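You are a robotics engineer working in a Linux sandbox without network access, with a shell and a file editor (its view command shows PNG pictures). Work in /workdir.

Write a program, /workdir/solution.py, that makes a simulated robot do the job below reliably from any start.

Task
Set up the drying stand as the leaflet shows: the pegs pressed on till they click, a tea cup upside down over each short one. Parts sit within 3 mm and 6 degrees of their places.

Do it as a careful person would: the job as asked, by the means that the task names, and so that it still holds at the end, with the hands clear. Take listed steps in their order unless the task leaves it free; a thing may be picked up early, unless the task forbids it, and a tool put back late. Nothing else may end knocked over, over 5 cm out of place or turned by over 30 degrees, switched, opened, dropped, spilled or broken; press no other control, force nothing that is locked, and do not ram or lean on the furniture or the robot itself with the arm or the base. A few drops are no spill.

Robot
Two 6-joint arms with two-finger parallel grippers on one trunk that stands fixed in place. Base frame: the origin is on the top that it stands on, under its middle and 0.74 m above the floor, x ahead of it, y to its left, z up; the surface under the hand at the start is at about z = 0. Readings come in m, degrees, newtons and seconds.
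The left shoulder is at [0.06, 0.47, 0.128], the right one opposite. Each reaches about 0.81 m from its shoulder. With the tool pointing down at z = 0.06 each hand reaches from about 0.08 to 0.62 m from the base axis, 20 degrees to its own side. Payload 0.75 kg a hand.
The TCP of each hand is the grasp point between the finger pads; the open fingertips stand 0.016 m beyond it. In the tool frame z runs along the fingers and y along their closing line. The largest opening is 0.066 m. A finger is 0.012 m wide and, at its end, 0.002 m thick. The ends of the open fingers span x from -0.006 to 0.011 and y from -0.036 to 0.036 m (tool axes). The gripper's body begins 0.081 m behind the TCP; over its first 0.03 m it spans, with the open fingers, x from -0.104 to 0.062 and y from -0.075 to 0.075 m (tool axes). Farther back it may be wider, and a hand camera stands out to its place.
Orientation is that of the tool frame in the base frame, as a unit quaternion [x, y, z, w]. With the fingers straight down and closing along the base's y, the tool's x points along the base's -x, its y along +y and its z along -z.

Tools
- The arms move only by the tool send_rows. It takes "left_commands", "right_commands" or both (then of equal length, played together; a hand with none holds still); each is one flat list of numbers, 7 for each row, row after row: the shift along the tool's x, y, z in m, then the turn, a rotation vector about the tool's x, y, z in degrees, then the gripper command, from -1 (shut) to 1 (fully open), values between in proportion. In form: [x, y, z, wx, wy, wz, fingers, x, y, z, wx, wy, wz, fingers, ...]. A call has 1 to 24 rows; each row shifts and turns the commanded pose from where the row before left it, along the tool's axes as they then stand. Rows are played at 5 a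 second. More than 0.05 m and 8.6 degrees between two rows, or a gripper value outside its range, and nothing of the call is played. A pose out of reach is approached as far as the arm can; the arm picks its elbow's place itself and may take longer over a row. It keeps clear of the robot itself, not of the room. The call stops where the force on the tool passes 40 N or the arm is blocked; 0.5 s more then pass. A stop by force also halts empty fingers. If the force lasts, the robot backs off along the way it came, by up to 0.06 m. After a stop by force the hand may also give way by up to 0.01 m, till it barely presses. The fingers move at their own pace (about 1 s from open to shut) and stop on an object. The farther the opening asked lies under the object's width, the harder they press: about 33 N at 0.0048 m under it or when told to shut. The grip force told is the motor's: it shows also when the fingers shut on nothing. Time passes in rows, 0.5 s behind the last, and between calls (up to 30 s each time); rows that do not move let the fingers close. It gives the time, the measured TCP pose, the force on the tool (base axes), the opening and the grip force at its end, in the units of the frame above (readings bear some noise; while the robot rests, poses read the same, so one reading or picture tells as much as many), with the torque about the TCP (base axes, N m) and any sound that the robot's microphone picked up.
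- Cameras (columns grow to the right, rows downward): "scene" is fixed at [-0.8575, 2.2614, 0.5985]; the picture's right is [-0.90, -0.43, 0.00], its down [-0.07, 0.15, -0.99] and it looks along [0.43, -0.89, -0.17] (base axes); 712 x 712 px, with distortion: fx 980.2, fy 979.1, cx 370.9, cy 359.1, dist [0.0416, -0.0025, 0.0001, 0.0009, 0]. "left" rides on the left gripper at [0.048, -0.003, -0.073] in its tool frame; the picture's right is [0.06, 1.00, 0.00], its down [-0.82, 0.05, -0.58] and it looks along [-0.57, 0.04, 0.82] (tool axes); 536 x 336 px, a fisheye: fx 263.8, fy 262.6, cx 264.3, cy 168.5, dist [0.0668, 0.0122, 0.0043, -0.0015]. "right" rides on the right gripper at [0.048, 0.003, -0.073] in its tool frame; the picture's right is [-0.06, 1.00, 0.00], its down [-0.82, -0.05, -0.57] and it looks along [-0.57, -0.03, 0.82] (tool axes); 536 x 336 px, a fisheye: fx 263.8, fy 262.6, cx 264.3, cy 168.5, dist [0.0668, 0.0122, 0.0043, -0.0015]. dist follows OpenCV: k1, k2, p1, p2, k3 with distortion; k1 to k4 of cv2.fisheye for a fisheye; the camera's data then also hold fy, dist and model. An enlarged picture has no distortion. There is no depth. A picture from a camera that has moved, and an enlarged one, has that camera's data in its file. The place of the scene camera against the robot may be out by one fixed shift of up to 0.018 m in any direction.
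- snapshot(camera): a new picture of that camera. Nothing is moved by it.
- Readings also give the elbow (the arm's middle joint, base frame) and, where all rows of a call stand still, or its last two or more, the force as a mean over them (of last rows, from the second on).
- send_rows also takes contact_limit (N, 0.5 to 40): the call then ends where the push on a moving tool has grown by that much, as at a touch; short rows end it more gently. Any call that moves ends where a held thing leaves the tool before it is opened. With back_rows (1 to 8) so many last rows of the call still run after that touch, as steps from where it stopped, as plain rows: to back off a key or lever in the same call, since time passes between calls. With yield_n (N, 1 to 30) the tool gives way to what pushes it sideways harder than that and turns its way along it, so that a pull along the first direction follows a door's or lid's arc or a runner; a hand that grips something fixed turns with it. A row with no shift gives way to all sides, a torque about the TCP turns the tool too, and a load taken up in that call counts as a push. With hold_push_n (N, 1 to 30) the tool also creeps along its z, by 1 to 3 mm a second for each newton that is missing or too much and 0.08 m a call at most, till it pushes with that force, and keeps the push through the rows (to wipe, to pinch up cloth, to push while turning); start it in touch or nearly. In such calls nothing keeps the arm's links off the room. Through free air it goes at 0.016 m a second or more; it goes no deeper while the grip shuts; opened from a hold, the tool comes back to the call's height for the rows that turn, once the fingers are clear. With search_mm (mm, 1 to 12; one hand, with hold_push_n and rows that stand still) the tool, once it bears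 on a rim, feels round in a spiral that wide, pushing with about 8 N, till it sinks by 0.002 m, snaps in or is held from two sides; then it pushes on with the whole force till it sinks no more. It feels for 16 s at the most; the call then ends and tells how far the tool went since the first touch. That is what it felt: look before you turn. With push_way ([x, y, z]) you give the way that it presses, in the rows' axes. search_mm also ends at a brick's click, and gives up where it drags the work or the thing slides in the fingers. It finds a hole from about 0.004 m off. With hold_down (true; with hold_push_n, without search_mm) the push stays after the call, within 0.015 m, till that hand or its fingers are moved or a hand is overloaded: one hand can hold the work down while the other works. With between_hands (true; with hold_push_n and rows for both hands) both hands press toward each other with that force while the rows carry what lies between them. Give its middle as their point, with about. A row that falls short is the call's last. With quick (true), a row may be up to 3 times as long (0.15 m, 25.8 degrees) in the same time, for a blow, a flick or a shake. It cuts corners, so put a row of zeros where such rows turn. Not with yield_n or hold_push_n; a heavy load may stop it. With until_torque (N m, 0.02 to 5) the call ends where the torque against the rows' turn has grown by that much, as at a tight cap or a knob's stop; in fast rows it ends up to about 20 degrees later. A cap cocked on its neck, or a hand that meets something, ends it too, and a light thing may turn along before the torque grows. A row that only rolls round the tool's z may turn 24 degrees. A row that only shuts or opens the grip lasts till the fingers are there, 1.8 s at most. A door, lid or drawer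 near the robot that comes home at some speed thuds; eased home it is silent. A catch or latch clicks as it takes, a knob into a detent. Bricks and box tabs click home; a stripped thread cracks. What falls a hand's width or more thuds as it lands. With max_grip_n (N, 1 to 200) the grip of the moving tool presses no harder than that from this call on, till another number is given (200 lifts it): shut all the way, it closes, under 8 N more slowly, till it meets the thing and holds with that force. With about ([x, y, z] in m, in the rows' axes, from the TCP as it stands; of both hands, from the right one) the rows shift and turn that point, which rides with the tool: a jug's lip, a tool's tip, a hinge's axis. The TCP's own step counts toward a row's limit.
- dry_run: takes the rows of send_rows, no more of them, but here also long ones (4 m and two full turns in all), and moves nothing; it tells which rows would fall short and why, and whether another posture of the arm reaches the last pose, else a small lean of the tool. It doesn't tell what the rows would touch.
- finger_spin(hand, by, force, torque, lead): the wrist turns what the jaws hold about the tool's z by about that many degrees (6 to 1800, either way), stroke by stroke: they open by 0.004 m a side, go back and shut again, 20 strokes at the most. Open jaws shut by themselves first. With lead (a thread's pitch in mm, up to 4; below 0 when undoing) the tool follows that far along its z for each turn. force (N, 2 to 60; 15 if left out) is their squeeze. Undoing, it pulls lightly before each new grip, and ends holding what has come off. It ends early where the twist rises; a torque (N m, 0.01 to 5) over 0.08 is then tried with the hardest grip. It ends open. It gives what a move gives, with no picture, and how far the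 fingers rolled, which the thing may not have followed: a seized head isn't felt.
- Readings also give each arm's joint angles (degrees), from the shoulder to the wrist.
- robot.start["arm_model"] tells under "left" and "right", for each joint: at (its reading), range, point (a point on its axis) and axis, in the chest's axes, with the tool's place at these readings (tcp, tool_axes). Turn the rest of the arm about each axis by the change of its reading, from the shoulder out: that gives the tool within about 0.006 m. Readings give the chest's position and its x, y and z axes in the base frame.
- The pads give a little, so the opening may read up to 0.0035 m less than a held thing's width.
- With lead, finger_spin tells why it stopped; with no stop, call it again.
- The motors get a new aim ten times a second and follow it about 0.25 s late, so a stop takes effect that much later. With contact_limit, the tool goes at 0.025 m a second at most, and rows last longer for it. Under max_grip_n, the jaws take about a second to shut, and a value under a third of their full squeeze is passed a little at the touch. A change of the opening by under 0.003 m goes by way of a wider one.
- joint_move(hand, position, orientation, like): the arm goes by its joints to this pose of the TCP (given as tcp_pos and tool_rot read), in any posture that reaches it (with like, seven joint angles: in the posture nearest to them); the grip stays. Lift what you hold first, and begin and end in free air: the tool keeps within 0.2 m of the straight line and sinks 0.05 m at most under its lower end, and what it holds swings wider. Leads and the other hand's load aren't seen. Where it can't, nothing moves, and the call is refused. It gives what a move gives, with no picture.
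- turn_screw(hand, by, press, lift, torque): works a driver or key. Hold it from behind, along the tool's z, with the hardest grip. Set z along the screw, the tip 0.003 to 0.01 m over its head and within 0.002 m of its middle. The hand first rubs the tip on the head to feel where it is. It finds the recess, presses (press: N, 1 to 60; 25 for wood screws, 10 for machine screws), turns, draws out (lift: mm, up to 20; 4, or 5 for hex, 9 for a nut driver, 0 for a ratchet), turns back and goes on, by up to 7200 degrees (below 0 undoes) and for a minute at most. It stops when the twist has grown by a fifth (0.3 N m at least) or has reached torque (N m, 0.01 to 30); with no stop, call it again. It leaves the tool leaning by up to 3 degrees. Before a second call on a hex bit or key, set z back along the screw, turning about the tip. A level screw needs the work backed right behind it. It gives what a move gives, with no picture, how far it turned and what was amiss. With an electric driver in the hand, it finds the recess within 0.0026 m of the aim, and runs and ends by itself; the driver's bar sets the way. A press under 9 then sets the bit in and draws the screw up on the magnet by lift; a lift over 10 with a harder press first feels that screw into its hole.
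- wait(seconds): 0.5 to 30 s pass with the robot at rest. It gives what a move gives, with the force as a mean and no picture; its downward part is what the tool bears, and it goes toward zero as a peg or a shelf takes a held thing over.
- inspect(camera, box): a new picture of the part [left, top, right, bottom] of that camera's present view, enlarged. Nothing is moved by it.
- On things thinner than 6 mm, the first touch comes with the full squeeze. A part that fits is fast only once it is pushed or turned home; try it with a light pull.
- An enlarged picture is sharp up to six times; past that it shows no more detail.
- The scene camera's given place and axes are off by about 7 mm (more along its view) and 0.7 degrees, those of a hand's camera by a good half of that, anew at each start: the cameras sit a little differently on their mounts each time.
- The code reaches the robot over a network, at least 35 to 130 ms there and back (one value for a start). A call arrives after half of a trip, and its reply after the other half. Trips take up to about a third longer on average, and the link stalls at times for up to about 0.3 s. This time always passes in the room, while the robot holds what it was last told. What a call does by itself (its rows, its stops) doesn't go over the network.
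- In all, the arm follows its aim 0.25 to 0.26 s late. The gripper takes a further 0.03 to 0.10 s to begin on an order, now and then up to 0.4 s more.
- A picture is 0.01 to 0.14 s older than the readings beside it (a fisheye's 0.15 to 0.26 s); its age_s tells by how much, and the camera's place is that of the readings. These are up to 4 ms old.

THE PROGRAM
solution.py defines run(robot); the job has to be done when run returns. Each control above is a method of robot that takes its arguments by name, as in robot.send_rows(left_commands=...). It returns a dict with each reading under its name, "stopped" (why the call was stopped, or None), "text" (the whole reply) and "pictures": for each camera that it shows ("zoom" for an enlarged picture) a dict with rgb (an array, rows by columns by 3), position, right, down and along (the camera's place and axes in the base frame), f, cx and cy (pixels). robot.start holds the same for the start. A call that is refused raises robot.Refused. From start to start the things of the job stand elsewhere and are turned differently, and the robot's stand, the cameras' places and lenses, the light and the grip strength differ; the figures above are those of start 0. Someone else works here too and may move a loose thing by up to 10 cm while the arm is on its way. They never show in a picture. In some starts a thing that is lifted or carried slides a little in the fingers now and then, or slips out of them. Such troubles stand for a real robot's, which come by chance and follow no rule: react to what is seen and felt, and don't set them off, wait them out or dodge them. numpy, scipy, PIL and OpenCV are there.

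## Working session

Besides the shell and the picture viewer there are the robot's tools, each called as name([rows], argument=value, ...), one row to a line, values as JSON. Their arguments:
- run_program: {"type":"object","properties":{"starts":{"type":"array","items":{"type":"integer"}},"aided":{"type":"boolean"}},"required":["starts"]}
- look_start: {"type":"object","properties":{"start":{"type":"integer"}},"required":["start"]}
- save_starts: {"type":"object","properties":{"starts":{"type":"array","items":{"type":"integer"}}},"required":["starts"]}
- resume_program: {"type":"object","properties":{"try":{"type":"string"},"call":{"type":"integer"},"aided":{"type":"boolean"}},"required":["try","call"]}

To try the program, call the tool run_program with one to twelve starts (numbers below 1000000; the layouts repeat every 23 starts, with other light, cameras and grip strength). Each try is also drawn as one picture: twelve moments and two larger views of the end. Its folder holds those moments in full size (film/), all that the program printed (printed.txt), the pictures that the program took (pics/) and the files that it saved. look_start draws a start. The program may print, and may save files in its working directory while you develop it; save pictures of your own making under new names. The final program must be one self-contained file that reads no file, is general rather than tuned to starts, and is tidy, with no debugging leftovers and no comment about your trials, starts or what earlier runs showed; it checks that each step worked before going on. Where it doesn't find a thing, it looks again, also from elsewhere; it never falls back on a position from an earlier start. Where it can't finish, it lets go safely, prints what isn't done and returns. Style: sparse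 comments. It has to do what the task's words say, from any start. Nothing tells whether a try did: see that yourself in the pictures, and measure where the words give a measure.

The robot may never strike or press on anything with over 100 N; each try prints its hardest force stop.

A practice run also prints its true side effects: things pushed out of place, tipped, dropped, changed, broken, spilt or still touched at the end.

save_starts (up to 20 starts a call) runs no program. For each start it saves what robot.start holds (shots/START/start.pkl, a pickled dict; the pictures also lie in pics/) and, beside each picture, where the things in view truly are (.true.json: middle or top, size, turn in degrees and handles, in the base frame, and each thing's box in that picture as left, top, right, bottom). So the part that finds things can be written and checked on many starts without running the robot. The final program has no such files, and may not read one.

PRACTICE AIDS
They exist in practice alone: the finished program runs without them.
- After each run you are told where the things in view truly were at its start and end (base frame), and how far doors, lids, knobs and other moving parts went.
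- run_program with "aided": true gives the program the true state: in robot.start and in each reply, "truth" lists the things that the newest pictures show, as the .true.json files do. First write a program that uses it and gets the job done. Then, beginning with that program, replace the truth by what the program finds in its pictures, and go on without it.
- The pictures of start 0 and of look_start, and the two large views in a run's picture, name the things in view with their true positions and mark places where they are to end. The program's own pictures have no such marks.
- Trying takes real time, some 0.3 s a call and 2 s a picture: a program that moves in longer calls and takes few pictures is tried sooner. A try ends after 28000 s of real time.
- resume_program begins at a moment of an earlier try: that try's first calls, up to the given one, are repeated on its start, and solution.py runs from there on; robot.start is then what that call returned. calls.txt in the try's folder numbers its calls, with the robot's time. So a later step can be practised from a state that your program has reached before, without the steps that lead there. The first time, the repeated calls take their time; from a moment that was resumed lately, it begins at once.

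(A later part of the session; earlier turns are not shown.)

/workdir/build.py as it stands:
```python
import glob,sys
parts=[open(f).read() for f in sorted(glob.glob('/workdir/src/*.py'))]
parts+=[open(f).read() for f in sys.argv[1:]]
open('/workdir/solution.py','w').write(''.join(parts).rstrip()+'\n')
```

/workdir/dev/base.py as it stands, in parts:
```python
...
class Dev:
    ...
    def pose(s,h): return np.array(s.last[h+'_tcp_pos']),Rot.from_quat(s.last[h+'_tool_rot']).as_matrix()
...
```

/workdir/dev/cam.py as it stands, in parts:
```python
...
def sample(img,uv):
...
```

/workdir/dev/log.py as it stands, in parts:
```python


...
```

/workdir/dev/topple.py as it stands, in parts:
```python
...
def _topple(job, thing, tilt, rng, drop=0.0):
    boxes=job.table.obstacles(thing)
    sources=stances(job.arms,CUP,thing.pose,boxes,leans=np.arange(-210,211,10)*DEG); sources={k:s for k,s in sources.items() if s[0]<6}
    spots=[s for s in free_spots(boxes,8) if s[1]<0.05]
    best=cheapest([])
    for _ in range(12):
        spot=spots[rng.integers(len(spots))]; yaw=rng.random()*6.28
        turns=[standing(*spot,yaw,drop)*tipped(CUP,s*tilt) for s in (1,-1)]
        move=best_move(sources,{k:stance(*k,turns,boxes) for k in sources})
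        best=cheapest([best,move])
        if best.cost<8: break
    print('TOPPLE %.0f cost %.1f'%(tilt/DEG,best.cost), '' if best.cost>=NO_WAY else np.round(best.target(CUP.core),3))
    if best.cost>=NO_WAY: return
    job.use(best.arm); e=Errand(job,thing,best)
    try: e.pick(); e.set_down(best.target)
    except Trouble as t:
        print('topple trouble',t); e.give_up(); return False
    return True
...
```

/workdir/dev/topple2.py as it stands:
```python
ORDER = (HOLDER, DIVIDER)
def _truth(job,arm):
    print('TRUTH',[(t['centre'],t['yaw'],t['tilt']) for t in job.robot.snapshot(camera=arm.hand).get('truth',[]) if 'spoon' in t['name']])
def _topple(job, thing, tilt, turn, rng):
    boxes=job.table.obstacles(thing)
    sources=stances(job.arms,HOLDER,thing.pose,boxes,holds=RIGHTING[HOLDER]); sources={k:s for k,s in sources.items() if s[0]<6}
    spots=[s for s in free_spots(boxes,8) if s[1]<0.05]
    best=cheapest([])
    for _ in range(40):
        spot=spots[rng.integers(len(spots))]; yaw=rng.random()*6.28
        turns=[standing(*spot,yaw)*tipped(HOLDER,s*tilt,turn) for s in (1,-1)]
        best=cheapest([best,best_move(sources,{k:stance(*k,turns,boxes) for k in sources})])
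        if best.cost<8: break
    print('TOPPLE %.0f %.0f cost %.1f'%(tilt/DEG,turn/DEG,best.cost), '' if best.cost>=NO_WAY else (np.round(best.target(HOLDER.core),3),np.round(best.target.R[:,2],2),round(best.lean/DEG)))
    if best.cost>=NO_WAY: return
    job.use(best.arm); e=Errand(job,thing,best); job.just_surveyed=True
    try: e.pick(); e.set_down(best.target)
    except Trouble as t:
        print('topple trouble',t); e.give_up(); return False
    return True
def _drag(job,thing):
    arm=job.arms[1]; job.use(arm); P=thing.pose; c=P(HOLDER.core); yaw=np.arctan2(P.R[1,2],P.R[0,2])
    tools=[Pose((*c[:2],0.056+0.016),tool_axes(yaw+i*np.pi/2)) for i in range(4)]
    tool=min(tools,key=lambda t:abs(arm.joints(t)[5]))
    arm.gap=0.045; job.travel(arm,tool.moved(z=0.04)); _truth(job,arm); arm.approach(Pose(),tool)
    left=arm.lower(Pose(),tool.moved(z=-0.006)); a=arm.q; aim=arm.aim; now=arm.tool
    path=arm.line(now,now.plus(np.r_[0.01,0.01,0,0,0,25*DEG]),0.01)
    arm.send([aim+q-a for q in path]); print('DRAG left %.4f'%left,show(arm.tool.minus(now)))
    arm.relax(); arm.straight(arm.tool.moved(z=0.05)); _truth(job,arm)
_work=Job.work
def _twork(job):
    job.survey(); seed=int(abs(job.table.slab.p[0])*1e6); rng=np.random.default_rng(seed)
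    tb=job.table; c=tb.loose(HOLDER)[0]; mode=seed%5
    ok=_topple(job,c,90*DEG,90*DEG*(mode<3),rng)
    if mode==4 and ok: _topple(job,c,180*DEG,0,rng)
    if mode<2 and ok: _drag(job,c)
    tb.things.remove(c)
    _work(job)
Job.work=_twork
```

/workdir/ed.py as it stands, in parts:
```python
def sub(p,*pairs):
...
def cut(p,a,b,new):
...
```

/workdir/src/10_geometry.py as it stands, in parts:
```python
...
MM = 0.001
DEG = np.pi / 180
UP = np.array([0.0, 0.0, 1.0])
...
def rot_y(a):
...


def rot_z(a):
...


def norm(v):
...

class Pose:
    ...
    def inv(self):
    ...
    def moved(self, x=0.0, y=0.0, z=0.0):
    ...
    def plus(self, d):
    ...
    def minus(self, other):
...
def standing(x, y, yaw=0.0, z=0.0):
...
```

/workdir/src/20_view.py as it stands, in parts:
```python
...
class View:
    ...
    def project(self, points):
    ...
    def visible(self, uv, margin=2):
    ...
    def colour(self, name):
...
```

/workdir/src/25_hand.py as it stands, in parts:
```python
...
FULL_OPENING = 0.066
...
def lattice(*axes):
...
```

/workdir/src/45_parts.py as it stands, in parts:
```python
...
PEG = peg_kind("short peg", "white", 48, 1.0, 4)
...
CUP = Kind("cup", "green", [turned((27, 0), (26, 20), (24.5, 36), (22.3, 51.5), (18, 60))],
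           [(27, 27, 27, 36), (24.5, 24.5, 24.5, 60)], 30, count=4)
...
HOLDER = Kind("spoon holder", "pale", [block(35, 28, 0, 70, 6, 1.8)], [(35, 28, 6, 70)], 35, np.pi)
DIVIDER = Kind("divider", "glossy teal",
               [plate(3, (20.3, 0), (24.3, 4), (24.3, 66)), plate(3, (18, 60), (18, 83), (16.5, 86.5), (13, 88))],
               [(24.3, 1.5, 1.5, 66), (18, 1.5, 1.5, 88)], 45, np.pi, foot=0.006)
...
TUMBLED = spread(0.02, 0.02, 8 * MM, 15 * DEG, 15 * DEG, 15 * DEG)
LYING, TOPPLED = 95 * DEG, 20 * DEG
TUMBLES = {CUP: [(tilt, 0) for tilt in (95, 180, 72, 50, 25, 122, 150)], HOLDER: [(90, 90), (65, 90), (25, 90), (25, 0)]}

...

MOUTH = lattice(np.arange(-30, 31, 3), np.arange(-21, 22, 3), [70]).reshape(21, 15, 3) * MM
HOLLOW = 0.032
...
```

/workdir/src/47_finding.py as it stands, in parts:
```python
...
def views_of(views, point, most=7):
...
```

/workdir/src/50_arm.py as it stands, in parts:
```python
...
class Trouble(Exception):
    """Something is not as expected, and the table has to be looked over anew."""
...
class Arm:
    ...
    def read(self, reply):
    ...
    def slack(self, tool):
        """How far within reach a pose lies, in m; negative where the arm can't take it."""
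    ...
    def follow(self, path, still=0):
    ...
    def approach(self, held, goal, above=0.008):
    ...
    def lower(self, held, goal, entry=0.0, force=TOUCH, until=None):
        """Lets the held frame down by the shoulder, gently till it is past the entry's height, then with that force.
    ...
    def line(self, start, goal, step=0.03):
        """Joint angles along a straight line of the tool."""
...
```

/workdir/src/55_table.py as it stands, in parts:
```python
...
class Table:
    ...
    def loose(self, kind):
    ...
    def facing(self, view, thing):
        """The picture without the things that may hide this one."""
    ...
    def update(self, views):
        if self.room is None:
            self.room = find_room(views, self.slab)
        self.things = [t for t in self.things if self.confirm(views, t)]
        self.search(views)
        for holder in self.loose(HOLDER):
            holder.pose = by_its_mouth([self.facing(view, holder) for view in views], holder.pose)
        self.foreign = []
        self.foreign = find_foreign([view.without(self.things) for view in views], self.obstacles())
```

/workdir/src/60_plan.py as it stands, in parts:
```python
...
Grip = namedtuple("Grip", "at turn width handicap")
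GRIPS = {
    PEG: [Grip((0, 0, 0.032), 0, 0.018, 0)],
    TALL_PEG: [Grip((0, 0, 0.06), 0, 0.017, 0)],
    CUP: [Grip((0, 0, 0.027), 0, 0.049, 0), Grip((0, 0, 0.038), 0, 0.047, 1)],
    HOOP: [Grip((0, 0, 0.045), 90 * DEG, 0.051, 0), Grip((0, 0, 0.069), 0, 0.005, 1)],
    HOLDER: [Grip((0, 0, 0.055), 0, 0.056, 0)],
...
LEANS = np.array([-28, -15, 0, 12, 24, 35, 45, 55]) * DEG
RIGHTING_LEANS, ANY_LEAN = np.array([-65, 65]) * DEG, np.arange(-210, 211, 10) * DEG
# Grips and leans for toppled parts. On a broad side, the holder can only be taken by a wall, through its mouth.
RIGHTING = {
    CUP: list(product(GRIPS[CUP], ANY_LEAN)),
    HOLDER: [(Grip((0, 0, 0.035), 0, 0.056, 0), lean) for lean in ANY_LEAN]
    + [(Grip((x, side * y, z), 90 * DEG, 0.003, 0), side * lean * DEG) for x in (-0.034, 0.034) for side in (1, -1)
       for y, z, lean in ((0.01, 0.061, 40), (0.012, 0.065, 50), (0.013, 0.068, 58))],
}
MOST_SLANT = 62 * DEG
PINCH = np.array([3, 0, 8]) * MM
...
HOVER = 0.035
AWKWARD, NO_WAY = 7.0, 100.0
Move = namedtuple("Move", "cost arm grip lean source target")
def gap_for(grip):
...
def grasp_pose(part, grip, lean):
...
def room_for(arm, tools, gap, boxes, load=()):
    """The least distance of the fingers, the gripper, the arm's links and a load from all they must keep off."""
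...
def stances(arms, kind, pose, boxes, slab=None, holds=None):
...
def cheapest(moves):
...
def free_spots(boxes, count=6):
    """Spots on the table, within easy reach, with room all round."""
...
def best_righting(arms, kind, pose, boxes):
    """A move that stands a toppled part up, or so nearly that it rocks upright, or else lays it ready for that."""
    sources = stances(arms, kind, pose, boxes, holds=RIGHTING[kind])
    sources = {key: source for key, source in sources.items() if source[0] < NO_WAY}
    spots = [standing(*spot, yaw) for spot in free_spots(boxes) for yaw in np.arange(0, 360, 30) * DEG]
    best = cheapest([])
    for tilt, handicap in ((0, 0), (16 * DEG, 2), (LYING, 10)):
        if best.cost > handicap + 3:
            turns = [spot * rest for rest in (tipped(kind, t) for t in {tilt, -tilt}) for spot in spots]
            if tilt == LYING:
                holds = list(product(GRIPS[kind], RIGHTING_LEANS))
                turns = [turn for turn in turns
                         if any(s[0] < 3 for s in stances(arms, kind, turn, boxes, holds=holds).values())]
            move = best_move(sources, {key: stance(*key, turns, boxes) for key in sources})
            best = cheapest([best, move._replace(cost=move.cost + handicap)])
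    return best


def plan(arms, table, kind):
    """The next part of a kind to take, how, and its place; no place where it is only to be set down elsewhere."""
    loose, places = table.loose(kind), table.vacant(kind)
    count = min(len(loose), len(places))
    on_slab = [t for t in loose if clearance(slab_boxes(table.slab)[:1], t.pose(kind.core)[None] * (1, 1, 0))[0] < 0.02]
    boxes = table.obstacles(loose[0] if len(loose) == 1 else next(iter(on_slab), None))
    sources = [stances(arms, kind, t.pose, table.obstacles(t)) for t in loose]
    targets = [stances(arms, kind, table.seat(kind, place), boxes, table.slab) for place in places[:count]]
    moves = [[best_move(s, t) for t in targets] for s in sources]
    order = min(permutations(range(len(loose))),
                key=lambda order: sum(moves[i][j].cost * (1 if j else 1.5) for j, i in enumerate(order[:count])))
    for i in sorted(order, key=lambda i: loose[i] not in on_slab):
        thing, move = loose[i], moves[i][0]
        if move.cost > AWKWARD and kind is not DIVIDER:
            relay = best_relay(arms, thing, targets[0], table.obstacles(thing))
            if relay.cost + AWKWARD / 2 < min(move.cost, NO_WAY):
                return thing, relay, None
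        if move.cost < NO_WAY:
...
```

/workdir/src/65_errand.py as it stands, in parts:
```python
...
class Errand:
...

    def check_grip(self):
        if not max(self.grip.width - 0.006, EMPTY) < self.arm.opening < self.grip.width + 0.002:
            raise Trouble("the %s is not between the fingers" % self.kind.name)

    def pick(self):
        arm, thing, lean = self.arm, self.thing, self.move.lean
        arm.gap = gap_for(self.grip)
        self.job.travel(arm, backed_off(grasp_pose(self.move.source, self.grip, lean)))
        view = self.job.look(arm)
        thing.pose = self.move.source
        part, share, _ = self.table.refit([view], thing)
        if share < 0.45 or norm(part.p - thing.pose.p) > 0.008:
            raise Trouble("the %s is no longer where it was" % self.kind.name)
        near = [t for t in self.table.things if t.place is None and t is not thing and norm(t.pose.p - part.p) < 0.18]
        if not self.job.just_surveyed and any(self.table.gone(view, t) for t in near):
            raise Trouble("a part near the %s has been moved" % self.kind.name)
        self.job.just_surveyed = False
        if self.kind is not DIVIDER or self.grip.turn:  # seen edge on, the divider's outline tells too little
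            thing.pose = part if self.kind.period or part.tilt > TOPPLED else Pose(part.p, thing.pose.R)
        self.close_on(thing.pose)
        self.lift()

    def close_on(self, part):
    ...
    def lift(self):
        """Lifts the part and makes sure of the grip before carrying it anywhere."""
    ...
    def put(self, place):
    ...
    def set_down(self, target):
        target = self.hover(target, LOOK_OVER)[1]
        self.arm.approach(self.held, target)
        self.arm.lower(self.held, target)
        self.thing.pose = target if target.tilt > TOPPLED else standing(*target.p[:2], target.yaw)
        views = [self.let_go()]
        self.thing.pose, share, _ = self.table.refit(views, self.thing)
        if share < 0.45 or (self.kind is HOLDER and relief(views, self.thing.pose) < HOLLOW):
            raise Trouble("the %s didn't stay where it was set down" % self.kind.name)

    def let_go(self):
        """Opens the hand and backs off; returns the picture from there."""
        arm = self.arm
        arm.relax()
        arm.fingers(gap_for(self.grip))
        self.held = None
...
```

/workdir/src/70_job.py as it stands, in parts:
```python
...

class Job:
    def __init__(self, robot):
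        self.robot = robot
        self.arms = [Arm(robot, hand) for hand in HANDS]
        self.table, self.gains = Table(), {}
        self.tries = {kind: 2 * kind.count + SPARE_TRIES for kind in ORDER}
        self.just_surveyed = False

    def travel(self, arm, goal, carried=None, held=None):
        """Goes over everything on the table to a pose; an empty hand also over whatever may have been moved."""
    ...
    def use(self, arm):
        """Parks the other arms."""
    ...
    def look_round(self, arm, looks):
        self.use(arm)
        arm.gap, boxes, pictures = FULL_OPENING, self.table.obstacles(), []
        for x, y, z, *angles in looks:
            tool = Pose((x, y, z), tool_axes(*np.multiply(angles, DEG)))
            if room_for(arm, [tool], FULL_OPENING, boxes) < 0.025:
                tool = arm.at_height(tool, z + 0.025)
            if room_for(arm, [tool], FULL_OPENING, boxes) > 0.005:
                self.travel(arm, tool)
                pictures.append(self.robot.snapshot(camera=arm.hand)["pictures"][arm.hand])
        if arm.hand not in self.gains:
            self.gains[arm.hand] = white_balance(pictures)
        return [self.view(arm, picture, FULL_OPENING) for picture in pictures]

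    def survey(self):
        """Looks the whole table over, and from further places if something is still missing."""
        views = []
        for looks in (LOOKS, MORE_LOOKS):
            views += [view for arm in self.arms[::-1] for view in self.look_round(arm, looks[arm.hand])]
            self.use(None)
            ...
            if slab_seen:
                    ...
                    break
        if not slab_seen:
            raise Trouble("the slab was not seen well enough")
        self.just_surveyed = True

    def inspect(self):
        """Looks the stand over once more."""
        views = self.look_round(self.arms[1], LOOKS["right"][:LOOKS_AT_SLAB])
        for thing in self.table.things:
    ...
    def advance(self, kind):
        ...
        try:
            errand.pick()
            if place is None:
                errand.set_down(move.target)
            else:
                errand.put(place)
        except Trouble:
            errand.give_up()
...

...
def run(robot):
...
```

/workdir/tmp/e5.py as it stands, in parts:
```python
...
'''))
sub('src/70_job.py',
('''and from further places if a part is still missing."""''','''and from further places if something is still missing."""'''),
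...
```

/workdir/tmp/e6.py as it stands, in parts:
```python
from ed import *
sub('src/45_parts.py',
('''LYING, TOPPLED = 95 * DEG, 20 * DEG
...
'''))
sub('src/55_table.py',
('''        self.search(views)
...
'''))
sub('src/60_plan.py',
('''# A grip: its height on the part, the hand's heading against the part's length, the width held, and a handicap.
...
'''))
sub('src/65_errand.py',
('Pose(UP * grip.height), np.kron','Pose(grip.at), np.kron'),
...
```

```bash
cd /workdir; export OMP_NUM_THREADS=1 OPENBLAS_NUM_THREADS=1; cat > tmp/e7.py <<'E'
from ed import *
sub('src/45_parts.py',
('''LYING, TOPPLED = 95 * DEG, 20 * DEG
TUMBLES''','''TOPPLED = 20 * DEG
# Tilts and turns in degrees in which a fallen part may rest; in the first it lies flat.
TUMBLES'''))
cut('src/45_parts.py','MOUTH = lattice',None,'''MOUTH = lattice(np.arange(-30, 31, 3), np.arange(-24, 25, 3), [70]).reshape(21, 17, 3) * MM
HOLLOW = 0.07


def relief(views, holder):
    """How uneven the shading is where the holder's mouth should be; a closed face shows less than HOLLOW."""
    bumps = []
    for view in views:
        eye, uv = holder.inv()(view.pose.p) - UP * HOLDER.height, view.project(holder(MOUTH))
        if eye[2] > 0.3 * norm(eye):
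            seen = cv2.erode(view.visible(uv).astype(np.uint8), np.ones((3, 3)), borderValue=0)
            bumps.extend(np.abs(cv2.Laplacian(np.log(sample(view.colour("gray"), uv)), -1))[seen > 0])
    return np.percentile(bumps, 75) if len(bumps) > 100 else HOLLOW


def by_its_mouth(views, holder):
    """Of the four poses that give the holder the same outline, the one that has its mouth right."""
    poses = [holder * Pose(HOLDER.core, rot_y(i * 90 * DEG)) * Pose(-HOLDER.core) for i in range(4)]
    return max(poses, key=lambda pose: relief(views, pose) * (1 + 0.3 * pose.R[2, 2]))


''')
sub('src/55_table.py',
('''            holder.pose = by_its_mouth([self.facing(view, holder) for view in views], holder.pose)
''','''            near = views_of(views, holder.pose(HOLDER.core), 12)
            holder.pose = by_its_mouth([self.facing(view, holder) for view in near], holder.pose)
'''))
sub('src/60_plan.py',
('np.arange(-210, 211, 10) * DEG','np.arange(-205, 206, 10) * DEG'),
('''    HOLDER: [(Grip((0, 0, 0.035), 0, 0.056, 0), lean) for lean in ANY_LEAN]
''','''    HOLDER: list(product([*GRIPS[HOLDER], Grip((0, 0, 0.035), 0, 0.056, 0)], ANY_LEAN))
'''),
('''MOST_SLANT =''','''# The fingertips set on a broad side of the holder, to slide it.
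PRESSING = [(Grip((0, -side * 0.036, 0.035), 90 * DEG, 0.023, 0), side * lean * DEG)
            for side in (1, -1) for lean in (70, 90, 110)]
MOST_SLANT ='''),
('''    best = cheapest([])
    for tilt, handicap in ((0, 0), (16 * DEG, 2), (LYING, 10)):
''','''    best, lying = cheapest([]), TUMBLES[kind][0][0] * DEG
    for tilt, handicap in ((0, 0), (16 * DEG, 2), (lying, DETOUR)):
'''),
('if tilt == LYING:','if tilt == lying:'),
('AWKWARD, NO_WAY = 7.0, 100.0','AWKWARD, DETOUR, NO_WAY = 7.0, 10.0, 100.0'),
('''            best = cheapest([best, move._replace(cost=move.cost + handicap)])
    return best
''','''            best = cheapest([best, move._replace(cost=move.cost + handicap)])
    if kind is HOLDER and best.cost > DETOUR + 3:
        return cheapest([best, *slides(arms, pose, spots, boxes)])
    return best


def slides(arms, pose, spots, boxes):
    """Moves that slide the holder on its broad side to where it can be taken."""
    for (arm, grip, lean), (cost, source) in stances(arms, HOLDER, pose, boxes, holds=PRESSING).items():
        if cost == NO_WAY or pose(HOLDER.core)[2] > 0.04:
            continue
        start = grasp_pose(source, grip, lean)
        load = [(start.inv() * source.moved(z=0.01))(HOLDER.points)]
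        for spot in spots:
            target = spot * source.moved(*-source(HOLDER.core)[:2])
            step = grasp_pose(target, grip, lean).minus(start)
            way = [start.plus(step * t) for t in np.linspace(0.15, 1, 10)]
            if min(map(arm.slack, way)) > 0 and room_for(arm, way, gap_for(grip), boxes, load) > 0.004:
                onward = min(s[0] for s in stances(arms, HOLDER, target, boxes, holds=RIGHTING[HOLDER]).values())
                yield Move(cost + DETOUR + onward + 10 * norm(step[:3]), arm, grip, lean, source, target)
'''))
sub('src/65_errand.py',
('''    def check_grip(self):
''','''    def run(self, place):
        self.reach()
        if (self.grip, self.move.lean) in PRESSING:
            self.slide(self.move.target)
            return
        self.close_on(self.thing.pose)
        self.lift()
        if place is None:
            self.set_down(self.move.target)
        else:
            self.put(place)

    def check_grip(self):
'''),
('''    def pick(self):
''','''    def reach(self):
        """Brings the hand near the part and makes sure of where that is."""
'''),
('''thing.pose.R)
        self.close_on(thing.pose)
        self.lift()
''','''thing.pose.R)
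'''),
('''        self.arm.lower(self.held, target)
        self.thing.pose = target''','''        self.arm.lower(self.held, target)
        self.leave_at(target)

    def slide(self, target):
        start, goal = (grasp_pose(pose, self.grip, self.move.lean).moved(z=-0.004) for pose in (self.thing.pose, target))
        self.arm.approach(Pose(), start, 0.012)
        self.arm.lower(Pose(), start)
        self.arm.follow(self.arm.line(start, goal, 0.012))
        self.leave_at(target)

    def leave_at(self, target):
        self.thing.pose = target'''))
sub('src/70_job.py',
('''            errand.pick()
            if place is None:
                errand.set_down(move.target)
            else:
                errand.put(place)
''','''            errand.run(place)
'''),
('''            if room_for(arm, [tool], FULL_OPENING, boxes) > 0.005:
                self.travel(arm, tool)
''','''            if arm.slack(tool) > 0 and room_for(arm, [tool], FULL_OPENING, boxes) > 0.005:
                self.use(arm)
                self.travel(arm, tool)
'''),
('''        self.use(arm)
        arm.gap, boxes, pictures''','''        arm.gap, boxes, pictures'''),
('''            raise Trouble("the slab was not seen well enough")
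''','''            raise Trouble("the slab was not seen well enough")
        for holder in self.table.loose(HOLDER):
            if holder.pose.tilt > TOPPLED:
                looks = looks_at(holder.pose(HOLDER.core))
                self.table.update(views + [view for arm in self.arms for view in self.look_round(arm, looks)])
'''),
('''class Job:
''','''def looks_at(point):
    """Looks at a point from all sides."""
    return [(*(point - 0.13 * rot_z(heading * DEG)[:, 0])[:2], 0.16, heading, 0, 0) for heading in range(0, 360, 45)]


class Job:
'''))
s=open('dev/topple2.py').read()
s=s.replace('e.pick(); e.set_down(best.target)','e.run(None)')
s=s[:s.index('def _drag')]+'''_work=Job.work
_br=best_righting; _force=[0]
def best_righting(arms,kind,pose,boxes):
    if _force[0]:
        _force[0]=0; spots=[standing(*spot,yaw) for spot in free_spots(boxes,12) for yaw in np.arange(0,360,30)*DEG]
        m=[m for m in slides(arms,pose,spots,boxes) if m.cost<20]; print('SLIDES',len(m))
        if m: return max(m,key=lambda m:norm(m.target.p-m.source.p))
    return _br(arms,kind,pose,boxes)
def _twork(job):
    global ORDER
    ORDER=(PEG,CUP); job.inspect=lambda:None; _work(job); del job.inspect; ORDER=(HOLDER,DIVIDER)
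    seed=int(abs(job.table.slab.p[0])*1e6); rng=np.random.default_rng(seed)
    tb=job.table; c=tb.loose(HOLDER)[0]; mode=seed%5
    ok=_topple(job,c,90*DEG,90*DEG*(mode<3),rng)
    if mode==4 and ok: _topple(job,c,180*DEG,0,rng)
    _force[0]=mode<2
    tb.things.remove(c)
    _work(job)
Job.work=_twork
'''
open('dev/topple2.py','w').write(s.replace('ORDER = (HOLDER, DIVIDER)\n',''))
sub('dev/topple.py',('e.pick(); e.set_down(best.target)','e.run(None)'),('leans=np.arange(-210,211,10)*DEG','holds=RIGHTING[CUP]'))
E
PYTHONPATH=. python tmp/e7.py; (python t79.py b 0 23 > tmp/o1 &  python t79.py b 23 46 > tmp/o2; wait); cat tmp/o1 tmp/o2 | grep "FAIL\|||\|^[0-9]* 23$" | cut -c1-250; (python t79.py n 0 23 > tmp/o1 &  python t79.py u 23 46 > tmp/o2; wait); cat tmp/o1 tmp/o2 | grep "FAIL\|^[0-9]* 23$" | cut -c1-250; head -4 tmp/o2
```

```text
0 OK [ 0.22 -0.44] r 0.16 mouth -141 tilt 90 [ 0.22 -0.44  0.03] right cost 12.8 rel -110 slant 20->20 h 35 to [ 0.25 -0.4   0.03] tilt 90 place None 1s || tilt 90 [ 0.28 -0.42  0.03] right cost 2.9 rel -40 slant 50->40 h 61 to [ 0.28 -0.42  0.  ] ti
6 OK [ 0.27 -0.5 ] r 0.21 mouth -159 tilt 90 [ 0.27 -0.5   0.03] right cost 14.2 rel -90 slant 0->0 h 35 to [ 0.25 -0.31  0.03] tilt 90 place None 5s || tilt 90 [ 0.24 -0.28  0.03] right cost 2.8 rel -40 slant 50->40 h 61 to [ 0.24 -0.28  0.  ] tilt 
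8 FAIL [ 0.61 -0.39] r 0.56 mouth -55 there is no way to take the spoon holder
9 OK [ 0.55 -0.55] r 0.49 mouth -37 tilt 90 [ 0.55 -0.55  0.03] right cost 16.8 rel -90 slant 0->0 h 35 to [ 0.15 -0.27  0.03] tilt 90 place None 2s || tilt 90 [ 0.18 -0.28  0.03] right cost 3.6 rel 50 slant 40->50 h 65 to [ 0.18 -0.28  0.  ] tilt 0 
14 OK [ 0.06 -0.26] r 0.21 mouth 140 tilt 90 [ 0.06 -0.26  0.03] right cost 13.3 rel -90 slant 0->0 h 35 to [ 0.17 -0.23  0.03] tilt 90 place None 4s || tilt 90 [ 0.16 -0.2   0.03] left cost 5.1 rel -58 slant 32->58 h 68 to [0.38 0.06 0.  ] tilt 0 pl
15 OK [ 0.18 -0.25] r 0.25 mouth -172 tilt 90 [ 0.18 -0.25  0.03] right cost 12.2 rel -90 slant 0->0 h 35 to [ 0.15 -0.25  0.03] tilt 90 place None 4s || tilt 90 [ 0.18 -0.24  0.03] right cost 4.0 rel -58 slant 32->58 h 68 to [ 0.24 -0.32  0.  ] tilt
19 OK [ 0.22 -0.12] r 0.38 mouth 47 tilt 90 [ 0.22 -0.12  0.03] right cost 12.5 rel 90 slant 0->0 h 35 to [ 0.17 -0.19  0.03] tilt 90 place None 6s || tilt 90 [ 0.18 -0.16  0.03] right cost 3.7 rel 50 slant 40->50 h 65 to [ 0.18 -0.16  0.  ] tilt 0 p
22 23
27 OK [ 0.17 -0.21] r 0.29 mouth -176 tilt 90 [ 0.17 -0.21  0.03] right cost 12.4 rel -90 slant 0->0 h 35 to [ 0.17 -0.19  0.03] tilt 90 place None 4s || tilt 90 [ 0.16 -0.16  0.03] right cost 3.4 rel 50 slant 40->50 h 65 to [ 0.16 -0.26  0.  ] tilt 
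31 OK [ 0.64 -0.41] r 0.59 mouth -41 tilt 90 [ 0.64 -0.41  0.03] right cost 18.5 rel -110 slant 20->20 h 35 to [ 0.29 -0.34  0.03] tilt 90 place None 1s || tilt 90 [ 0.32 -0.34  0.03] right cost 3.4 rel -40 slant 50->40 h 61 to [ 0.22 -0.3   0.  ] ti
32 OK [ 0.53 -0.4 ] r 0.48 mouth 49 tilt 90 [ 0.53 -0.4   0.03] right cost 15.7 rel 90 slant 0->0 h 35 to [ 0.18 -0.31  0.03] tilt 90 place None 2s || tilt 90 [ 0.18 -0.28  0.03] right cost 3.3 rel 50 slant 40->50 h 65 to [ 0.18 -0.28  0.  ] tilt 0 p
35 OK [ 0.15 -0.23] r 0.26 mouth 53 tilt 90 [ 0.15 -0.23  0.03] right cost 12.6 rel 90 slant 0->0 h 35 to [ 0.13 -0.28  0.03] tilt 90 place None 3s || tilt 90 [ 0.16 -0.28  0.03] right cost 4.1 rel -58 slant 32->58 h 68 to [ 0.24 -0.34  0.  ] tilt 0 
37 OK [ 0.11 -0.29] r 0.19 mouth 179 tilt 90 [ 0.11 -0.29  0.03] right cost 13.0 rel -90 slant 0->0 h 35 to [ 0.17 -0.23  0.03] tilt 90 place None 3s || tilt 90 [ 0.16 -0.2   0.03] left cost 4.1 rel -50 slant 40->50 h 65 to [0.38 0.06 0.  ] tilt 0 pl
40 OK [ 0.15 -0.26] r 0.23 mouth -165 tilt 90 [ 0.15 -0.26  0.03] right cost 12.6 rel -90 slant 0->0 h 35 to [ 0.17 -0.24  0.03] tilt 90 place None 3s || tilt 90 [ 0.2  -0.24  0.03] right cost 3.5 rel -50 slant 40->50 h 65 to [ 0.24 -0.34  0.  ] tilt
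41 OK [ 0.08 -0.2 ] r 0.27 mouth 37 tilt 90 [ 0.08 -0.2   0.03] right cost 13.2 rel -90 slant 0->0 h 35 to [ 0.19 -0.28  0.03] tilt 90 place None 5s || tilt 90 [ 0.16 -0.26  0.03] right cost 3.1 rel -40 slant 50->40 h 61 to [ 0.16 -0.26  0.  ] tilt 0
42 OK [ 0.19 -0.25] r 0.25 mouth -141 tilt 90 [ 0.19 -0.25  0.03] right cost 13.1 rel 90 slant 0->0 h 35 to [ 0.19 -0.19  0.03] tilt 90 place None 4s || tilt 90 [ 0.18 -0.16  0.03] left cost 3.7 rel -50 slant 40->50 h 65 to [0.16 0.26 0.  ] tilt 0 pl
43 FAIL [ 0.19 -0.67] r 0.24 mouth -68 there is no way to take the spoon holder
44 OK [ 0.24 -0.37] r 0.21 mouth -145 tilt 90 [ 0.24 -0.37  0.03] right cost 12.5 rel -90 slant 0->0 h 35 to [ 0.25 -0.38  0.03] tilt 90 place None 6s || tilt 90 [ 0.28 -0.4   0.03] right cost 3.4 rel -40 slant 50->40 h 61 to [ 0.28 -0.4   0.  ] tilt
45 FAIL [ 0.06 -0.32] r 0.15 mouth 117 there is no way to take the spoon holder
21 23
23 23
24 FAIL [ 0.27 -0.52] r 0.22 mouth 133 there is no way to take the spoon holder
27 FAIL [ 0.17 -0.21] r 0.29 mouth -176 there is no way to take the spoon holder
30 FAIL [ 0.2  -0.42] r 0.15 mouth 66 there is no way to take the spoon holder
31 FAIL [ 0.64 -0.41] r 0.59 mouth -41 there is no way to take the spoon holder
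36 FAIL [ 0.23 -0.48] r 0.17 mouth -110 there is no way to take the spoon holder
39 FAIL [ 0.48 -0.48] r 0.42 mouth -179 there is no way to take the spoon holder
45 FAIL [ 0.06 -0.32] r 0.15 mouth 117 there is no way to take the spoon holder
16 23
23 OK [ 0.25 -0.43] r 0.20 mouth -121 tilt 180 [ 0.25 -0.43  0.04] right cost 12.7 rel 145 slant 35->55 h 35 to [ 0.3  -0.45  0.04] tilt 90 place None 1s || tilt 90 [ 0.28 -0.42  0.04] right cost 2.8 rel -55 slant 35->55 h 55 to [ 0.28 -0.42  0.  ] tilt 0 place None 0
24 FAIL [ 0.27 -0.52] r 0.22 mouth 133 there is no way to take the spoon holder
25 OK [ 0.22 -0.34] r 0.21 mouth 19 tilt 180 [ 0.22 -0.34  0.04] right cost 12.4 rel 145 slant 35->55 h 35 to [ 0.29 -0.38  0.04] tilt 90 place None 1s || tilt 90 [ 0.26 -0.36  0.04] right cost 3.2 rel 55 slant 35->55 h 55 to [ 0.2  -0.28  0.  ] tilt 0 place None 0s
26 OK [ 0.05 -0.26] r 0.21 mouth 84 tilt 180 [ 0.05 -0.26  0.04] right cost 12.7 rel 135 slant 45->45 h 35 to [ 0.41 -0.38  0.04] tilt 90 place None 1s || tilt 90 [ 0.38 -0.36  0.04] right cost 3.3 rel -55 slant 35->55 h 55 to [ 0.26 -0.36  0.  ] tilt 0 place None 0
```

```bash
cd /workdir; python build.py; python unused.py; python build.py dev/trace.py dev/log.py dev/topple2.py
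```

```text
[]
triple blanks 0
```

run_program(starts=[0,2,3,4,5,6,8,10,14,16,20,21], aided=true)

```text
start 0: the program ran to its end; ended at 988 s after 565 calls; force stops 0; side effects: none; picture: runs/031_start0/film.png
truly, at the start (base frame, m): 
truly, at the end (base frame, m): stone slab middle [0.376, -0.148, 0.016], turned -86.0 degrees; small tea cup middle [0.421, -0.106, 0.05], turned -177.0 degrees; saucer hoop middle [0.335, 0.154, 0.038], turned -54.0 degrees; small tea cup middle [0.43, -0.262, 0.05], turned 111.0 degrees; saucer hoop middle [0.251, 0.09, 0.038], turned -53.0 degrees; small tea cup middle [0.416, -0.028, 0.05], turned 150.0 degrees; saucer hoop middle [0.522, 0.129, 0.038], turned -77.0 degrees; small tea cup middle [0.426, -0.183, 0.05], turned 137.0 degrees; saucer hoop middle [0.531, 0.041, 0.038], turned -112.0 degrees; spoon holder middle [0.338, -0.197, 0.055], turned -86.0 degrees; teal divider middle [0.337, -0.197, 0.068], turned -176.0 degrees; tall flask peg middle [0.146, -0.27, 0.055], turned 162.0 degrees; clear housing middle [0.338, 0.345, 0.049], turned 90.0 degrees; clear housing middle [0.243, 0.345, 0.049], turned 90.0 degrees; flow knob middle [0.238, 0.435, 0.013], turned -90.0 degrees; yellow drain cap middle [0.238, 0.495, 0.011], turned -90.0 degrees
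MISSED short peg [ 0.3  2.3 11.4  0.2 -0.8  0.1] 
MISSED short peg [ 1.8  1.2 14.9  0.4 -0.4  0.1] 
Looking again: the cup slipped as it was lifted
Looking again: the cup is no longer where it was
TOPPLE 90 0 cost 2.7 (array([ 0.28 , -0.42 ,  0.035]), array([ 0.91, -0.41,  0.  ]), 45)
TOPPLE 180 0 cost 100.0 
MISSED spoon holder [-0.  -0.4  4.3  1.5  0.3  0.3] 
MISSED spoon holder [ 1.1  0.8 12.   0.7 -0.7  0.2] 
MISSED spoon holder [ 0.1  1.3 11.6  0.9 -0.4  0.2] 
MISSED spoon holder [ 1.3  0.1 10.1  1.1 -0.4  0.1] 
The drying stand is set up.
real 1335 s, cpu 30 s, 253 MB

start 2: the program ran to its end; ended at 660 s after 359 calls; force stops 0; side effects: none; picture: runs/031_start2/film.png
truly, at the start (base frame, m): 
truly, at the end (base frame, m): stone slab middle [0.394, -0.114, 0.016], turned -87.0 degrees; small tea cup middle [0.435, 0.006, 0.05], turned -129.0 degrees; saucer hoop middle [0.411, 0.248, 0.038], turned -77.0 degrees; small tea cup middle [0.448, -0.228, 0.05], turned 88.0 degrees; saucer hoop middle [0.356, 0.087, 0.038], turned -88.0 degrees; small tea cup middle [0.444, -0.15, 0.05], turned 112.0 degrees; saucer hoop middle [0.495, 0.22, 0.038], turned -82.0 degrees; small tea cup middle [0.44, -0.071, 0.05], turned 148.0 degrees; saucer hoop middle [0.541, 0.108, 0.038], turned -52.0 degrees; spoon holder middle [0.354, -0.163, 0.055], turned 93.0 degrees; teal divider middle [0.354, -0.164, 0.068], turned -177.0 degrees; tall flask peg middle [0.24, -0.081, 0.055], turned -9.0 degrees; clear housing middle [0.338, 0.395, 0.049], turned 90.0 degrees; clear housing middle [0.243, 0.395, 0.049], turned 90.0 degrees; clear housing middle [0.433, 0.395, 0.049], turned 90.0 degrees; swan neck spout middle [0.286, 0.31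, 0.078], turned 0.0 degrees
TOPPLE 90 90 cost 3.3 (array([ 0.28 , -0.46 ,  0.028]), array([0.56, 0.83, 0.  ]), -40)
The drying stand is set up.
real 924 s, cpu 23 s, 218 MB

start 3: the program ran to its end; ended at 938 s after 480 calls; force stops 0; side effects: none; picture: runs/031_start3/film.png
truly, at the start (base frame, m): 
truly, at the end (base frame, m): stone slab middle [0.388, -0.095, 0.016], turned -85.0 degrees; small tea cup middle [0.425, 0.027, 0.05], turned -138.0 degrees; saucer hoop middle [0.347, 0.287, 0.038], turned -113.0 degrees; small tea cup middle [0.445, -0.207, 0.05], turned -40.0 degrees; saucer hoop middle [0.332, 0.191, 0.038], turned -104.0 degrees; small tea cup middle [0.432, -0.052, 0.05], turned 112.0 degrees; saucer hoop middle [0.44, 0.212, 0.038], turned -85.0 degrees; small tea cup middle [0.439, -0.13, 0.05], turned -97.0 degrees; saucer hoop middle [0.426, 0.159, 0.038], turned -114.0 degrees; spoon holder middle [0.35, -0.144, 0.055], turned -85.0 degrees; teal divider middle [0.35, -0.145, 0.068], turned -175.0 degrees; tall flask peg middle [0.175, -0.036, 0.055], turned 137.0 degrees; clear housing middle [0.338, 0.445, 0.049], turned 90.0 degrees; clear housing middle [0.243, 0.445, 0.049], turned 90.0 degrees; swan neck spout middle [0.286, 0.36, 0.078], turned 0.0 degrees; clear housing middle [0.433, 0.445, 0.049], turned 90.0 degrees
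TOPPLE 90 90 cost 6.9 (array([ 0.42 , -0.46 ,  0.028]), array([-0.99, -0.15,  0.  ]), 58)
SLIDES 162
Looking again: the spoon holder didn't stay where it was set down
The drying stand is set up.
real 1212 s, cpu 34 s, 261 MB

start 4: the program ran to its end; ended at 761 s after 416 calls; force stops 0; side effects: none; picture: runs/031_start4/film.png
truly, at the start (base frame, m): 
truly, at the end (base frame, m): stone slab middle [0.352, -0.149, 0.016], turned -91.0 degrees; small tea cup middle [0.401, -0.032, 0.05], turned 179.0 degrees; saucer hoop middle [0.265, 0.218, 0.038], turned -109.0 degrees; small tea cup middle [0.398, -0.266, 0.05], turned 47.0 degrees; saucer hoop middle [0.404, 0.072, 0.038], turned -80.0 degrees; small tea cup middle [0.4, -0.11, 0.05], turned -138.0 degrees; saucer hoop middle [0.443, 0.227, 0.038], turned -60.0 degrees; small tea cup middle [0.399, -0.188, 0.05], turned 19.0 degrees; saucer hoop middle [0.474, 0.13, 0.038], turned -66.0 degrees; spoon holder middle [0.31, -0.194, 0.055], turned 89.0 degrees; teal divider middle [0.309, -0.195, 0.068], turned -1.0 degrees; tall flask peg middle [0.329, -0.467, 0.055], turned -39.0 degrees; clear housing middle [0.288, 0.395, 0.049], turned 90.0 degrees; clear housing middle [0.383, 0.395, 0.049], turned 90.0 degrees; clear housing middle [0.193, 0.395, 0.049], turned 90.0 degrees; swan neck spout middle [0.236, 0.31, 0.078], turned 0.0 degrees
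MISSED short peg [-1.9  2.5 11.5  0.5 -0.2  0. ] 
TOPPLE 90 90 cost 6.1 (array([ 0.24 , -0.4  ,  0.028]), array([-0.52,  0.85,  0.  ]), 50)
SLIDES 88
The drying stand is set up.
real 1154 s, cpu 30 s, 213 MB

start 5: the program ran to its end; ended at 745 s after 448 calls; force stops 0; side effects: none; picture: runs/031_start5/film.png
truly, at the start (base frame, m): 
truly, at the end (base frame, m): stone slab middle [0.349, -0.178, 0.016], turned -88.0 degrees; small tea cup middle [0.394, -0.059, 0.05], turned 21.0 degrees; saucer hoop middle [0.322, 0.13, 0.038], turned -108.0 degrees; small tea cup middle [0.401, -0.293, 0.05], turned -171.0 degrees; saucer hoop middle [0.443, 0.014, 0.038], turned -99.0 degrees; small tea cup middle [0.396, -0.137, 0.05], turned 36.0 degrees; saucer hoop middle [0.523, 0.126, 0.038], turned -80.0 degrees; small tea cup middle [0.398, -0.215, 0.05], turned 148.0 degrees; saucer hoop middle [0.469, 0.062, 0.038], turned -96.0 degrees; spoon holder middle [0.308, -0.225, 0.055], turned 92.0 degrees; teal divider middle [0.308, -0.224, 0.068], turned 2.0 degrees; tall flask peg middle [0.195, -0.406, 0.055], turned -13.0 degrees; clear housing middle [0.338, 0.345, 0.049], turned 90.0 degrees; clear housing middle [0.243, 0.345, 0.049], turned 90.0 degrees; flow knob middle [0.238, 0.435, 0.013], turned -90.0 degrees; yellow drain cap middle [0.238, 0.495, 0.011], turned -90.0 degrees
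MISSED short peg [ 1.3  1.3 12.   0.5 -0.8  0.2] 
TOPPLE 90 0 cost 3.9 (array([ 0.44 , -0.44 ,  0.035]), array([ 0.59, -0.8 ,  0.  ]), 45)
MISSED spoon holder [ 0.6  0.4 10.1  0.  -0.2  0.2] 
MISSED spoon holder [ 0.5  0.8 10.2  0.7 -0.3  0.3] 
MISSED spoon holder [-0.6  1.4 10.5  1.3  0.2  0.1] 
MISSED spoon holder [ 1.6  1.4 10.8  1.8  0.1 -0.3] 
The drying stand is set up.
real 1101 s, cpu 25 s, 218 MB

start 6: the program ran to its end; ended at 910 s after 473 calls; force stops 0; side effects: none; picture: runs/031_start6/film.png
truly, at the start (base frame, m): 
truly, at the end (base frame, m): stone slab middle [0.377, -0.032, 0.016], turned -86.0 degrees; small tea cup middle [0.422, 0.01, 0.05], turned 134.0 degrees; saucer hoop middle [0.276, 0.212, 0.038], turned -88.0 degrees; small tea cup middle [0.418, 0.087, 0.05], turned -135.0 degrees; saucer hoop middle [0.389, 0.214, 0.038], turned -90.0 degrees; small tea cup middle [0.431, -0.147, 0.05], turned 146.0 degrees; saucer hoop middle [0.355, 0.3, 0.038], turned -77.0 degrees; small tea cup middle [0.428, -0.068, 0.05], turned 125.0 degrees; saucer hoop middle [0.445, 0.178, 0.038], turned -91.0 degrees; spoon holder middle [0.337, -0.08, 0.055], turned 94.0 degrees; teal divider middle [0.337, -0.08, 0.068], turned 3.0 degrees; tall flask peg middle [0.12, 0.018, 0.055], turned 99.0 degrees; clear housing middle [0.338, 0.445, 0.049], turned 90.0 degrees; clear housing middle [0.243, 0.445, 0.049], turned 90.0 degrees; swan neck spout middle [0.286, 0.36, 0.078], turned 0.0 degrees; clear housing middle [0.433, 0.445, 0.049], turned 90.0 degrees
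Looking again: the short peg is not between the fingers
MISSED short peg [ 2.1  0.5 11.7  0.7 -0.6 -0.1] 
TOPPLE 90 90 cost 3.5 (array([ 0.34 , -0.3  ,  0.028]), array([ 0.85, -0.53,  0.  ]), -40)
The drying stand is set up.
real 1197 s, cpu 28 s, 247 MB

start 8: the program ran to its end; ended at 1266 s after 633 calls; force stops 0; side effects: none; picture: runs/031_start8/film.png
truly, at the start (base frame, m): 
truly, at the end (base frame, m): stone slab middle [0.386, -0.076, 0.016], turned -92.0 degrees; small tea cup middle [0.431, -0.193, 0.05], turned -9.0 degrees; saucer hoop middle [0.26, 0.181, 0.038], turned -91.0 degrees; small tea cup middle [0.436, -0.038, 0.05], turned 134.0 degrees; saucer hoop middle [0.351, 0.175, 0.038], turned -76.0 degrees; small tea cup middle [0.433, -0.116, 0.05], turned 102.0 degrees; saucer hoop middle [0.409, 0.293, 0.038], turned -57.0 degrees; small tea cup middle [0.436, 0.039, 0.05], turned -36.0 degrees; saucer hoop middle [0.468, 0.133, 0.038], turned -122.0 degrees; spoon holder middle [0.342, -0.121, 0.055], turned -92.0 degrees; teal divider middle [0.342, -0.121, 0.068], turned 178.0 degrees; tall flask peg middle [0.1, -0.264, 0.055], turned -133.0 degrees; clear housing middle [0.338, 0.445, 0.049], turned 90.0 degrees; clear housing middle [0.243, 0.445, 0.049], turned 90.0 degrees; swan neck spout middle [0.286, 0.36, 0.078], turned 0.0 degrees; clear housing middle [0.433, 0.445, 0.049], turned 90.0 degrees
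Looking again: the short peg is no longer where it was
MISSED short peg [ 0.1  0.6 11.6  0.1 -0.2 -0.1] 
Looking again: the right arm didn't get there: stopped in row 8 (right hand): the held thing left the tool; the commanded pose is now the measured one
Looking again: the right arm didn't get there: stopped in row 4 (right hand): the held thing left the tool; the commanded pose is now the measured one
Looking again: the right arm didn't get there: stopped in row 1 (right hand): the held thing left the tool; the commanded pose is now the measured one
TOPPLE 90 90 cost 6.0 (array([ 0.2  , -0.06 ,  0.028]), array([0.98, 0.18, 0.  ]), -58)
The drying stand is set up.
real 1619 s, cpu 38 s, 252 MB

start 10: the program ran to its end; ended at 843 s after 458 calls; force stops 0; side effects: none; picture: runs/031_start10/film.png
truly, at the start (base frame, m): 
truly, at the end (base frame, m): stone slab middle [0.386, -0.122, 0.016], turned -94.0 degrees; small tea cup middle [0.425, -0.241, 0.05], turned -119.0 degrees; saucer hoop middle [0.342, 0.114, 0.038], turned -83.0 degrees; small tea cup middle [0.442, -0.008, 0.05], turned -86.0 degrees; saucer hoop middle [0.226, -0.012, 0.038], turned -85.0 degrees; small tea cup middle [0.436, -0.085, 0.05], turned 144.0 degrees; saucer hoop middle [0.435, 0.127, 0.038], turned -125.0 degrees; small tea cup middle [0.432, -0.164, 0.05], turned 53.0 degrees; saucer hoop middle [0.379, 0.071, 0.038], turned -86.0 degrees; spoon holder middle [0.341, -0.165, 0.055], turned -94.0 degrees; teal divider middle [0.34, -0.165, 0.068], turned -4.0 degrees; tall flask peg middle [0.209, -0.273, 0.055], turned 82.0 degrees; clear housing middle [0.338, 0.345, 0.049], turned 90.0 degrees; clear housing middle [0.243, 0.345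, 0.049], turned 90.0 degrees; flow knob middle [0.238, 0.435, 0.013], turned -90.0 degrees; yellow drain cap middle [0.238, 0.495, 0.011], turned -90.0 degrees
Looking again: the short peg is no longer where it was
TOPPLE 90 90 cost 4.1 (array([ 0.48 , -0.48 ,  0.028]), array([ 0.07, -1.  ,  0.  ]), -50)
SLIDES 185
The drying stand is set up.
real 1148 s, cpu 35 s, 236 MB

start 14: the program ran to its end; ended at 610 s after 353 calls; force stops 0; side effects: none; picture: runs/031_start14/film.png
truly, at the start (base frame, m): 
truly, at the end (base frame, m): stone slab middle [0.353, -0.237, 0.016], turned -100.0 degrees; small tea cup middle [0.38, -0.359, 0.05], turned -64.0 degrees; saucer hoop middle [0.264, 0.062, 0.038], turned -100.0 degrees; small tea cup middle [0.42, -0.13, 0.05], turned 138.0 degrees; saucer hoop middle [0.391, -0.028, 0.038], turned -110.0 degrees; small tea cup middle [0.394, -0.283, 0.05], turned -110.0 degrees; saucer hoop middle [0.462, 0.115, 0.038], turned -111.0 degrees; small tea cup middle [0.407, -0.206, 0.05], turned -92.0 degrees; saucer hoop middle [0.461, 0.043, 0.038], turned -110.0 degrees; spoon holder middle [0.304, -0.275, 0.055], turned 80.0 degrees; teal divider middle [0.304, -0.275, 0.068], turned -10.0 degrees; tall flask peg middle [0.189, -0.526, 0.055], turned -31.0 degrees; clear housing middle [0.338, 0.295, 0.049], turned 90.0 degrees; yellow drain cap middle [0.238, 0.445, 0.011], turned -90.0 degrees; clear housing middle [0.243, 0.295, 0.049], turned 90.0 degrees; flow knob middle [0.238, 0.385, 0.013], turned -90.0 degrees
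MISSED short peg [ 1.2  1.5 11.8  0.6 -0.8 -0.4] 
MISSED short peg [-1.1 -0.6 12.  -0.   0.2  0. ] 
TOPPLE 90 90 cost 100.0 
The drying stand is set up.
real 861 s, cpu 22 s, 209 MB

start 16: the program ran to its end; ended at 728 s after 396 calls; force stops 0; side effects: none; picture: runs/031_start16/film.png
truly, at the start (base frame, m): 
truly, at the end (base frame, m): stone slab middle [0.34, -0.139, 0.016], turned -86.0 degrees; small tea cup middle [0.395, -0.252, 0.05], turned 99.0 degrees; saucer hoop middle [0.248, 0.093, 0.038], turned -96.0 degrees; small tea cup middle [0.379, -0.018, 0.05], turned 171.0 degrees; saucer hoop middle [0.339, 0.067, 0.038], turned -74.0 degrees; small tea cup middle [0.39, -0.175, 0.05], turned -4.0 degrees; saucer hoop middle [0.562, 0.097, 0.038], turned -72.0 degrees; small tea cup middle [0.385, -0.098, 0.05], turned 10.0 degrees; saucer hoop middle [0.424, 0.056, 0.038], turned -102.0 degrees; spoon holder middle [0.301, -0.188, 0.055], turned 94.0 degrees; teal divider middle [0.3, -0.188, 0.068], turned 4.0 degrees; tall flask peg middle [0.1, -0.242, 0.055], turned 65.0 degrees; clear housing middle [0.338, 0.345, 0.049], turned 90.0 degrees; clear housing middle [0.243, 0.345, 0.049], turned 90.0 degrees; flow knob middle [0.238, 0.435, 0.013], turned -90.0 degrees; yellow drain cap middle [0.238, 0.495, 0.011], turned -90.0 degrees
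TOPPLE 90 90 cost 6.7 (array([ 0.18 , -0.32 ,  0.028]), array([1.  , 0.03, 0.  ]), -50)
The drying stand is set up.
real 1048 s, cpu 25 s, 215 MB

start 20: the program ran to its end; ended at 647 s after 363 calls; force stops 0; side effects: none; picture: runs/031_start20/film.png
truly, at the start (base frame, m): 
truly, at the end (base frame, m): stone slab middle [0.347, -0.167, 0.016], turned -86.0 degrees; small tea cup middle [0.387, -0.047, 0.05], turned -138.0 degrees; saucer hoop middle [0.232, 0.165, 0.038], turned -68.0 degrees; small tea cup middle [0.392, -0.125, 0.05], turned 117.0 degrees; saucer hoop middle [0.289, 0.045, 0.038], turned -106.0 degrees; small tea cup middle [0.401, -0.28, 0.05], turned -46.0 degrees; saucer hoop middle [0.407, 0.178, 0.038], turned -63.0 degrees; small tea cup middle [0.397, -0.203, 0.05], turned -16.0 degrees; saucer hoop middle [0.452, 0.088, 0.038], turned -90.0 degrees; spoon holder middle [0.307, -0.216, 0.055], turned 94.0 degrees; teal divider middle [0.307, -0.216, 0.068], turned 4.0 degrees; tall flask peg middle [0.07, -0.337, 0.055], turned -169.0 degrees; clear housing middle [0.338, 0.345, 0.049], turned 90.0 degrees; clear housing middle [0.243, 0.345, 0.049], turned 90.0 degrees; flow knob middle [0.238, 0.435, 0.013], turned -90.0 degrees; yellow drain cap middle [0.238, 0.495, 0.011], turned -90.0 degrees
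MISSED short peg [-2.   0.4 11.8  0.1 -0.2  0.4] 
MISSED short peg [ 0.9  1.8 11.7  0.6 -0.6  0.6] 
TOPPLE 90 90 cost 100.0 
The drying stand is set up.
real 917 s, cpu 22 s, 209 MB

start 21: the program ran to its end; ended at 697 s after 389 calls; force stops 0; side effects: none; picture: runs/031_start21/film.png
truly, at the start (base frame, m): 
truly, at the end (base frame, m): stone slab middle [0.405, -0.14, 0.016], turned -90.0 degrees; small tea cup middle [0.453, -0.256, 0.05], turned -97.0 degrees; saucer hoop middle [0.319, 0.118, 0.038], turned -100.0 degrees; small tea cup middle [0.454, -0.022, 0.05], turned -59.0 degrees; saucer hoop middle [0.301, 0.068, 0.038], turned -86.0 degrees; small tea cup middle [0.454, -0.178, 0.05], turned -97.0 degrees; saucer hoop middle [0.378, 0.183, 0.038], turned -90.0 degrees; small tea cup middle [0.453, -0.101, 0.05], turned 175.0 degrees; saucer hoop middle [0.41, 0.064, 0.038], turned -114.0 degrees; spoon holder middle [0.363, -0.186, 0.055], turned 90.0 degrees; teal divider middle [0.363, -0.187, 0.068], turned 0.0 degrees; tall flask peg middle [0.103, -0.313, 0.055], turned -142.0 degrees; clear housing middle [0.338, 0.345, 0.049], turned 90.0 degrees; clear housing middle [0.243, 0.345, 0.049], turned 90.0 degrees; flow knob middle [0.238, 0.435, 0.013], turned -90.0 degrees; yellow drain cap middle [0.238, 0.495, 0.011], turned -90.0 degrees
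TOPPLE 90 90 cost 3.6 (array([ 0.28 , -0.5  ,  0.028]), array([-0.26,  0.97,  0.  ]), -40)
The drying stand is set up.
real 1031 s, cpu 25 s, 220 MB
```

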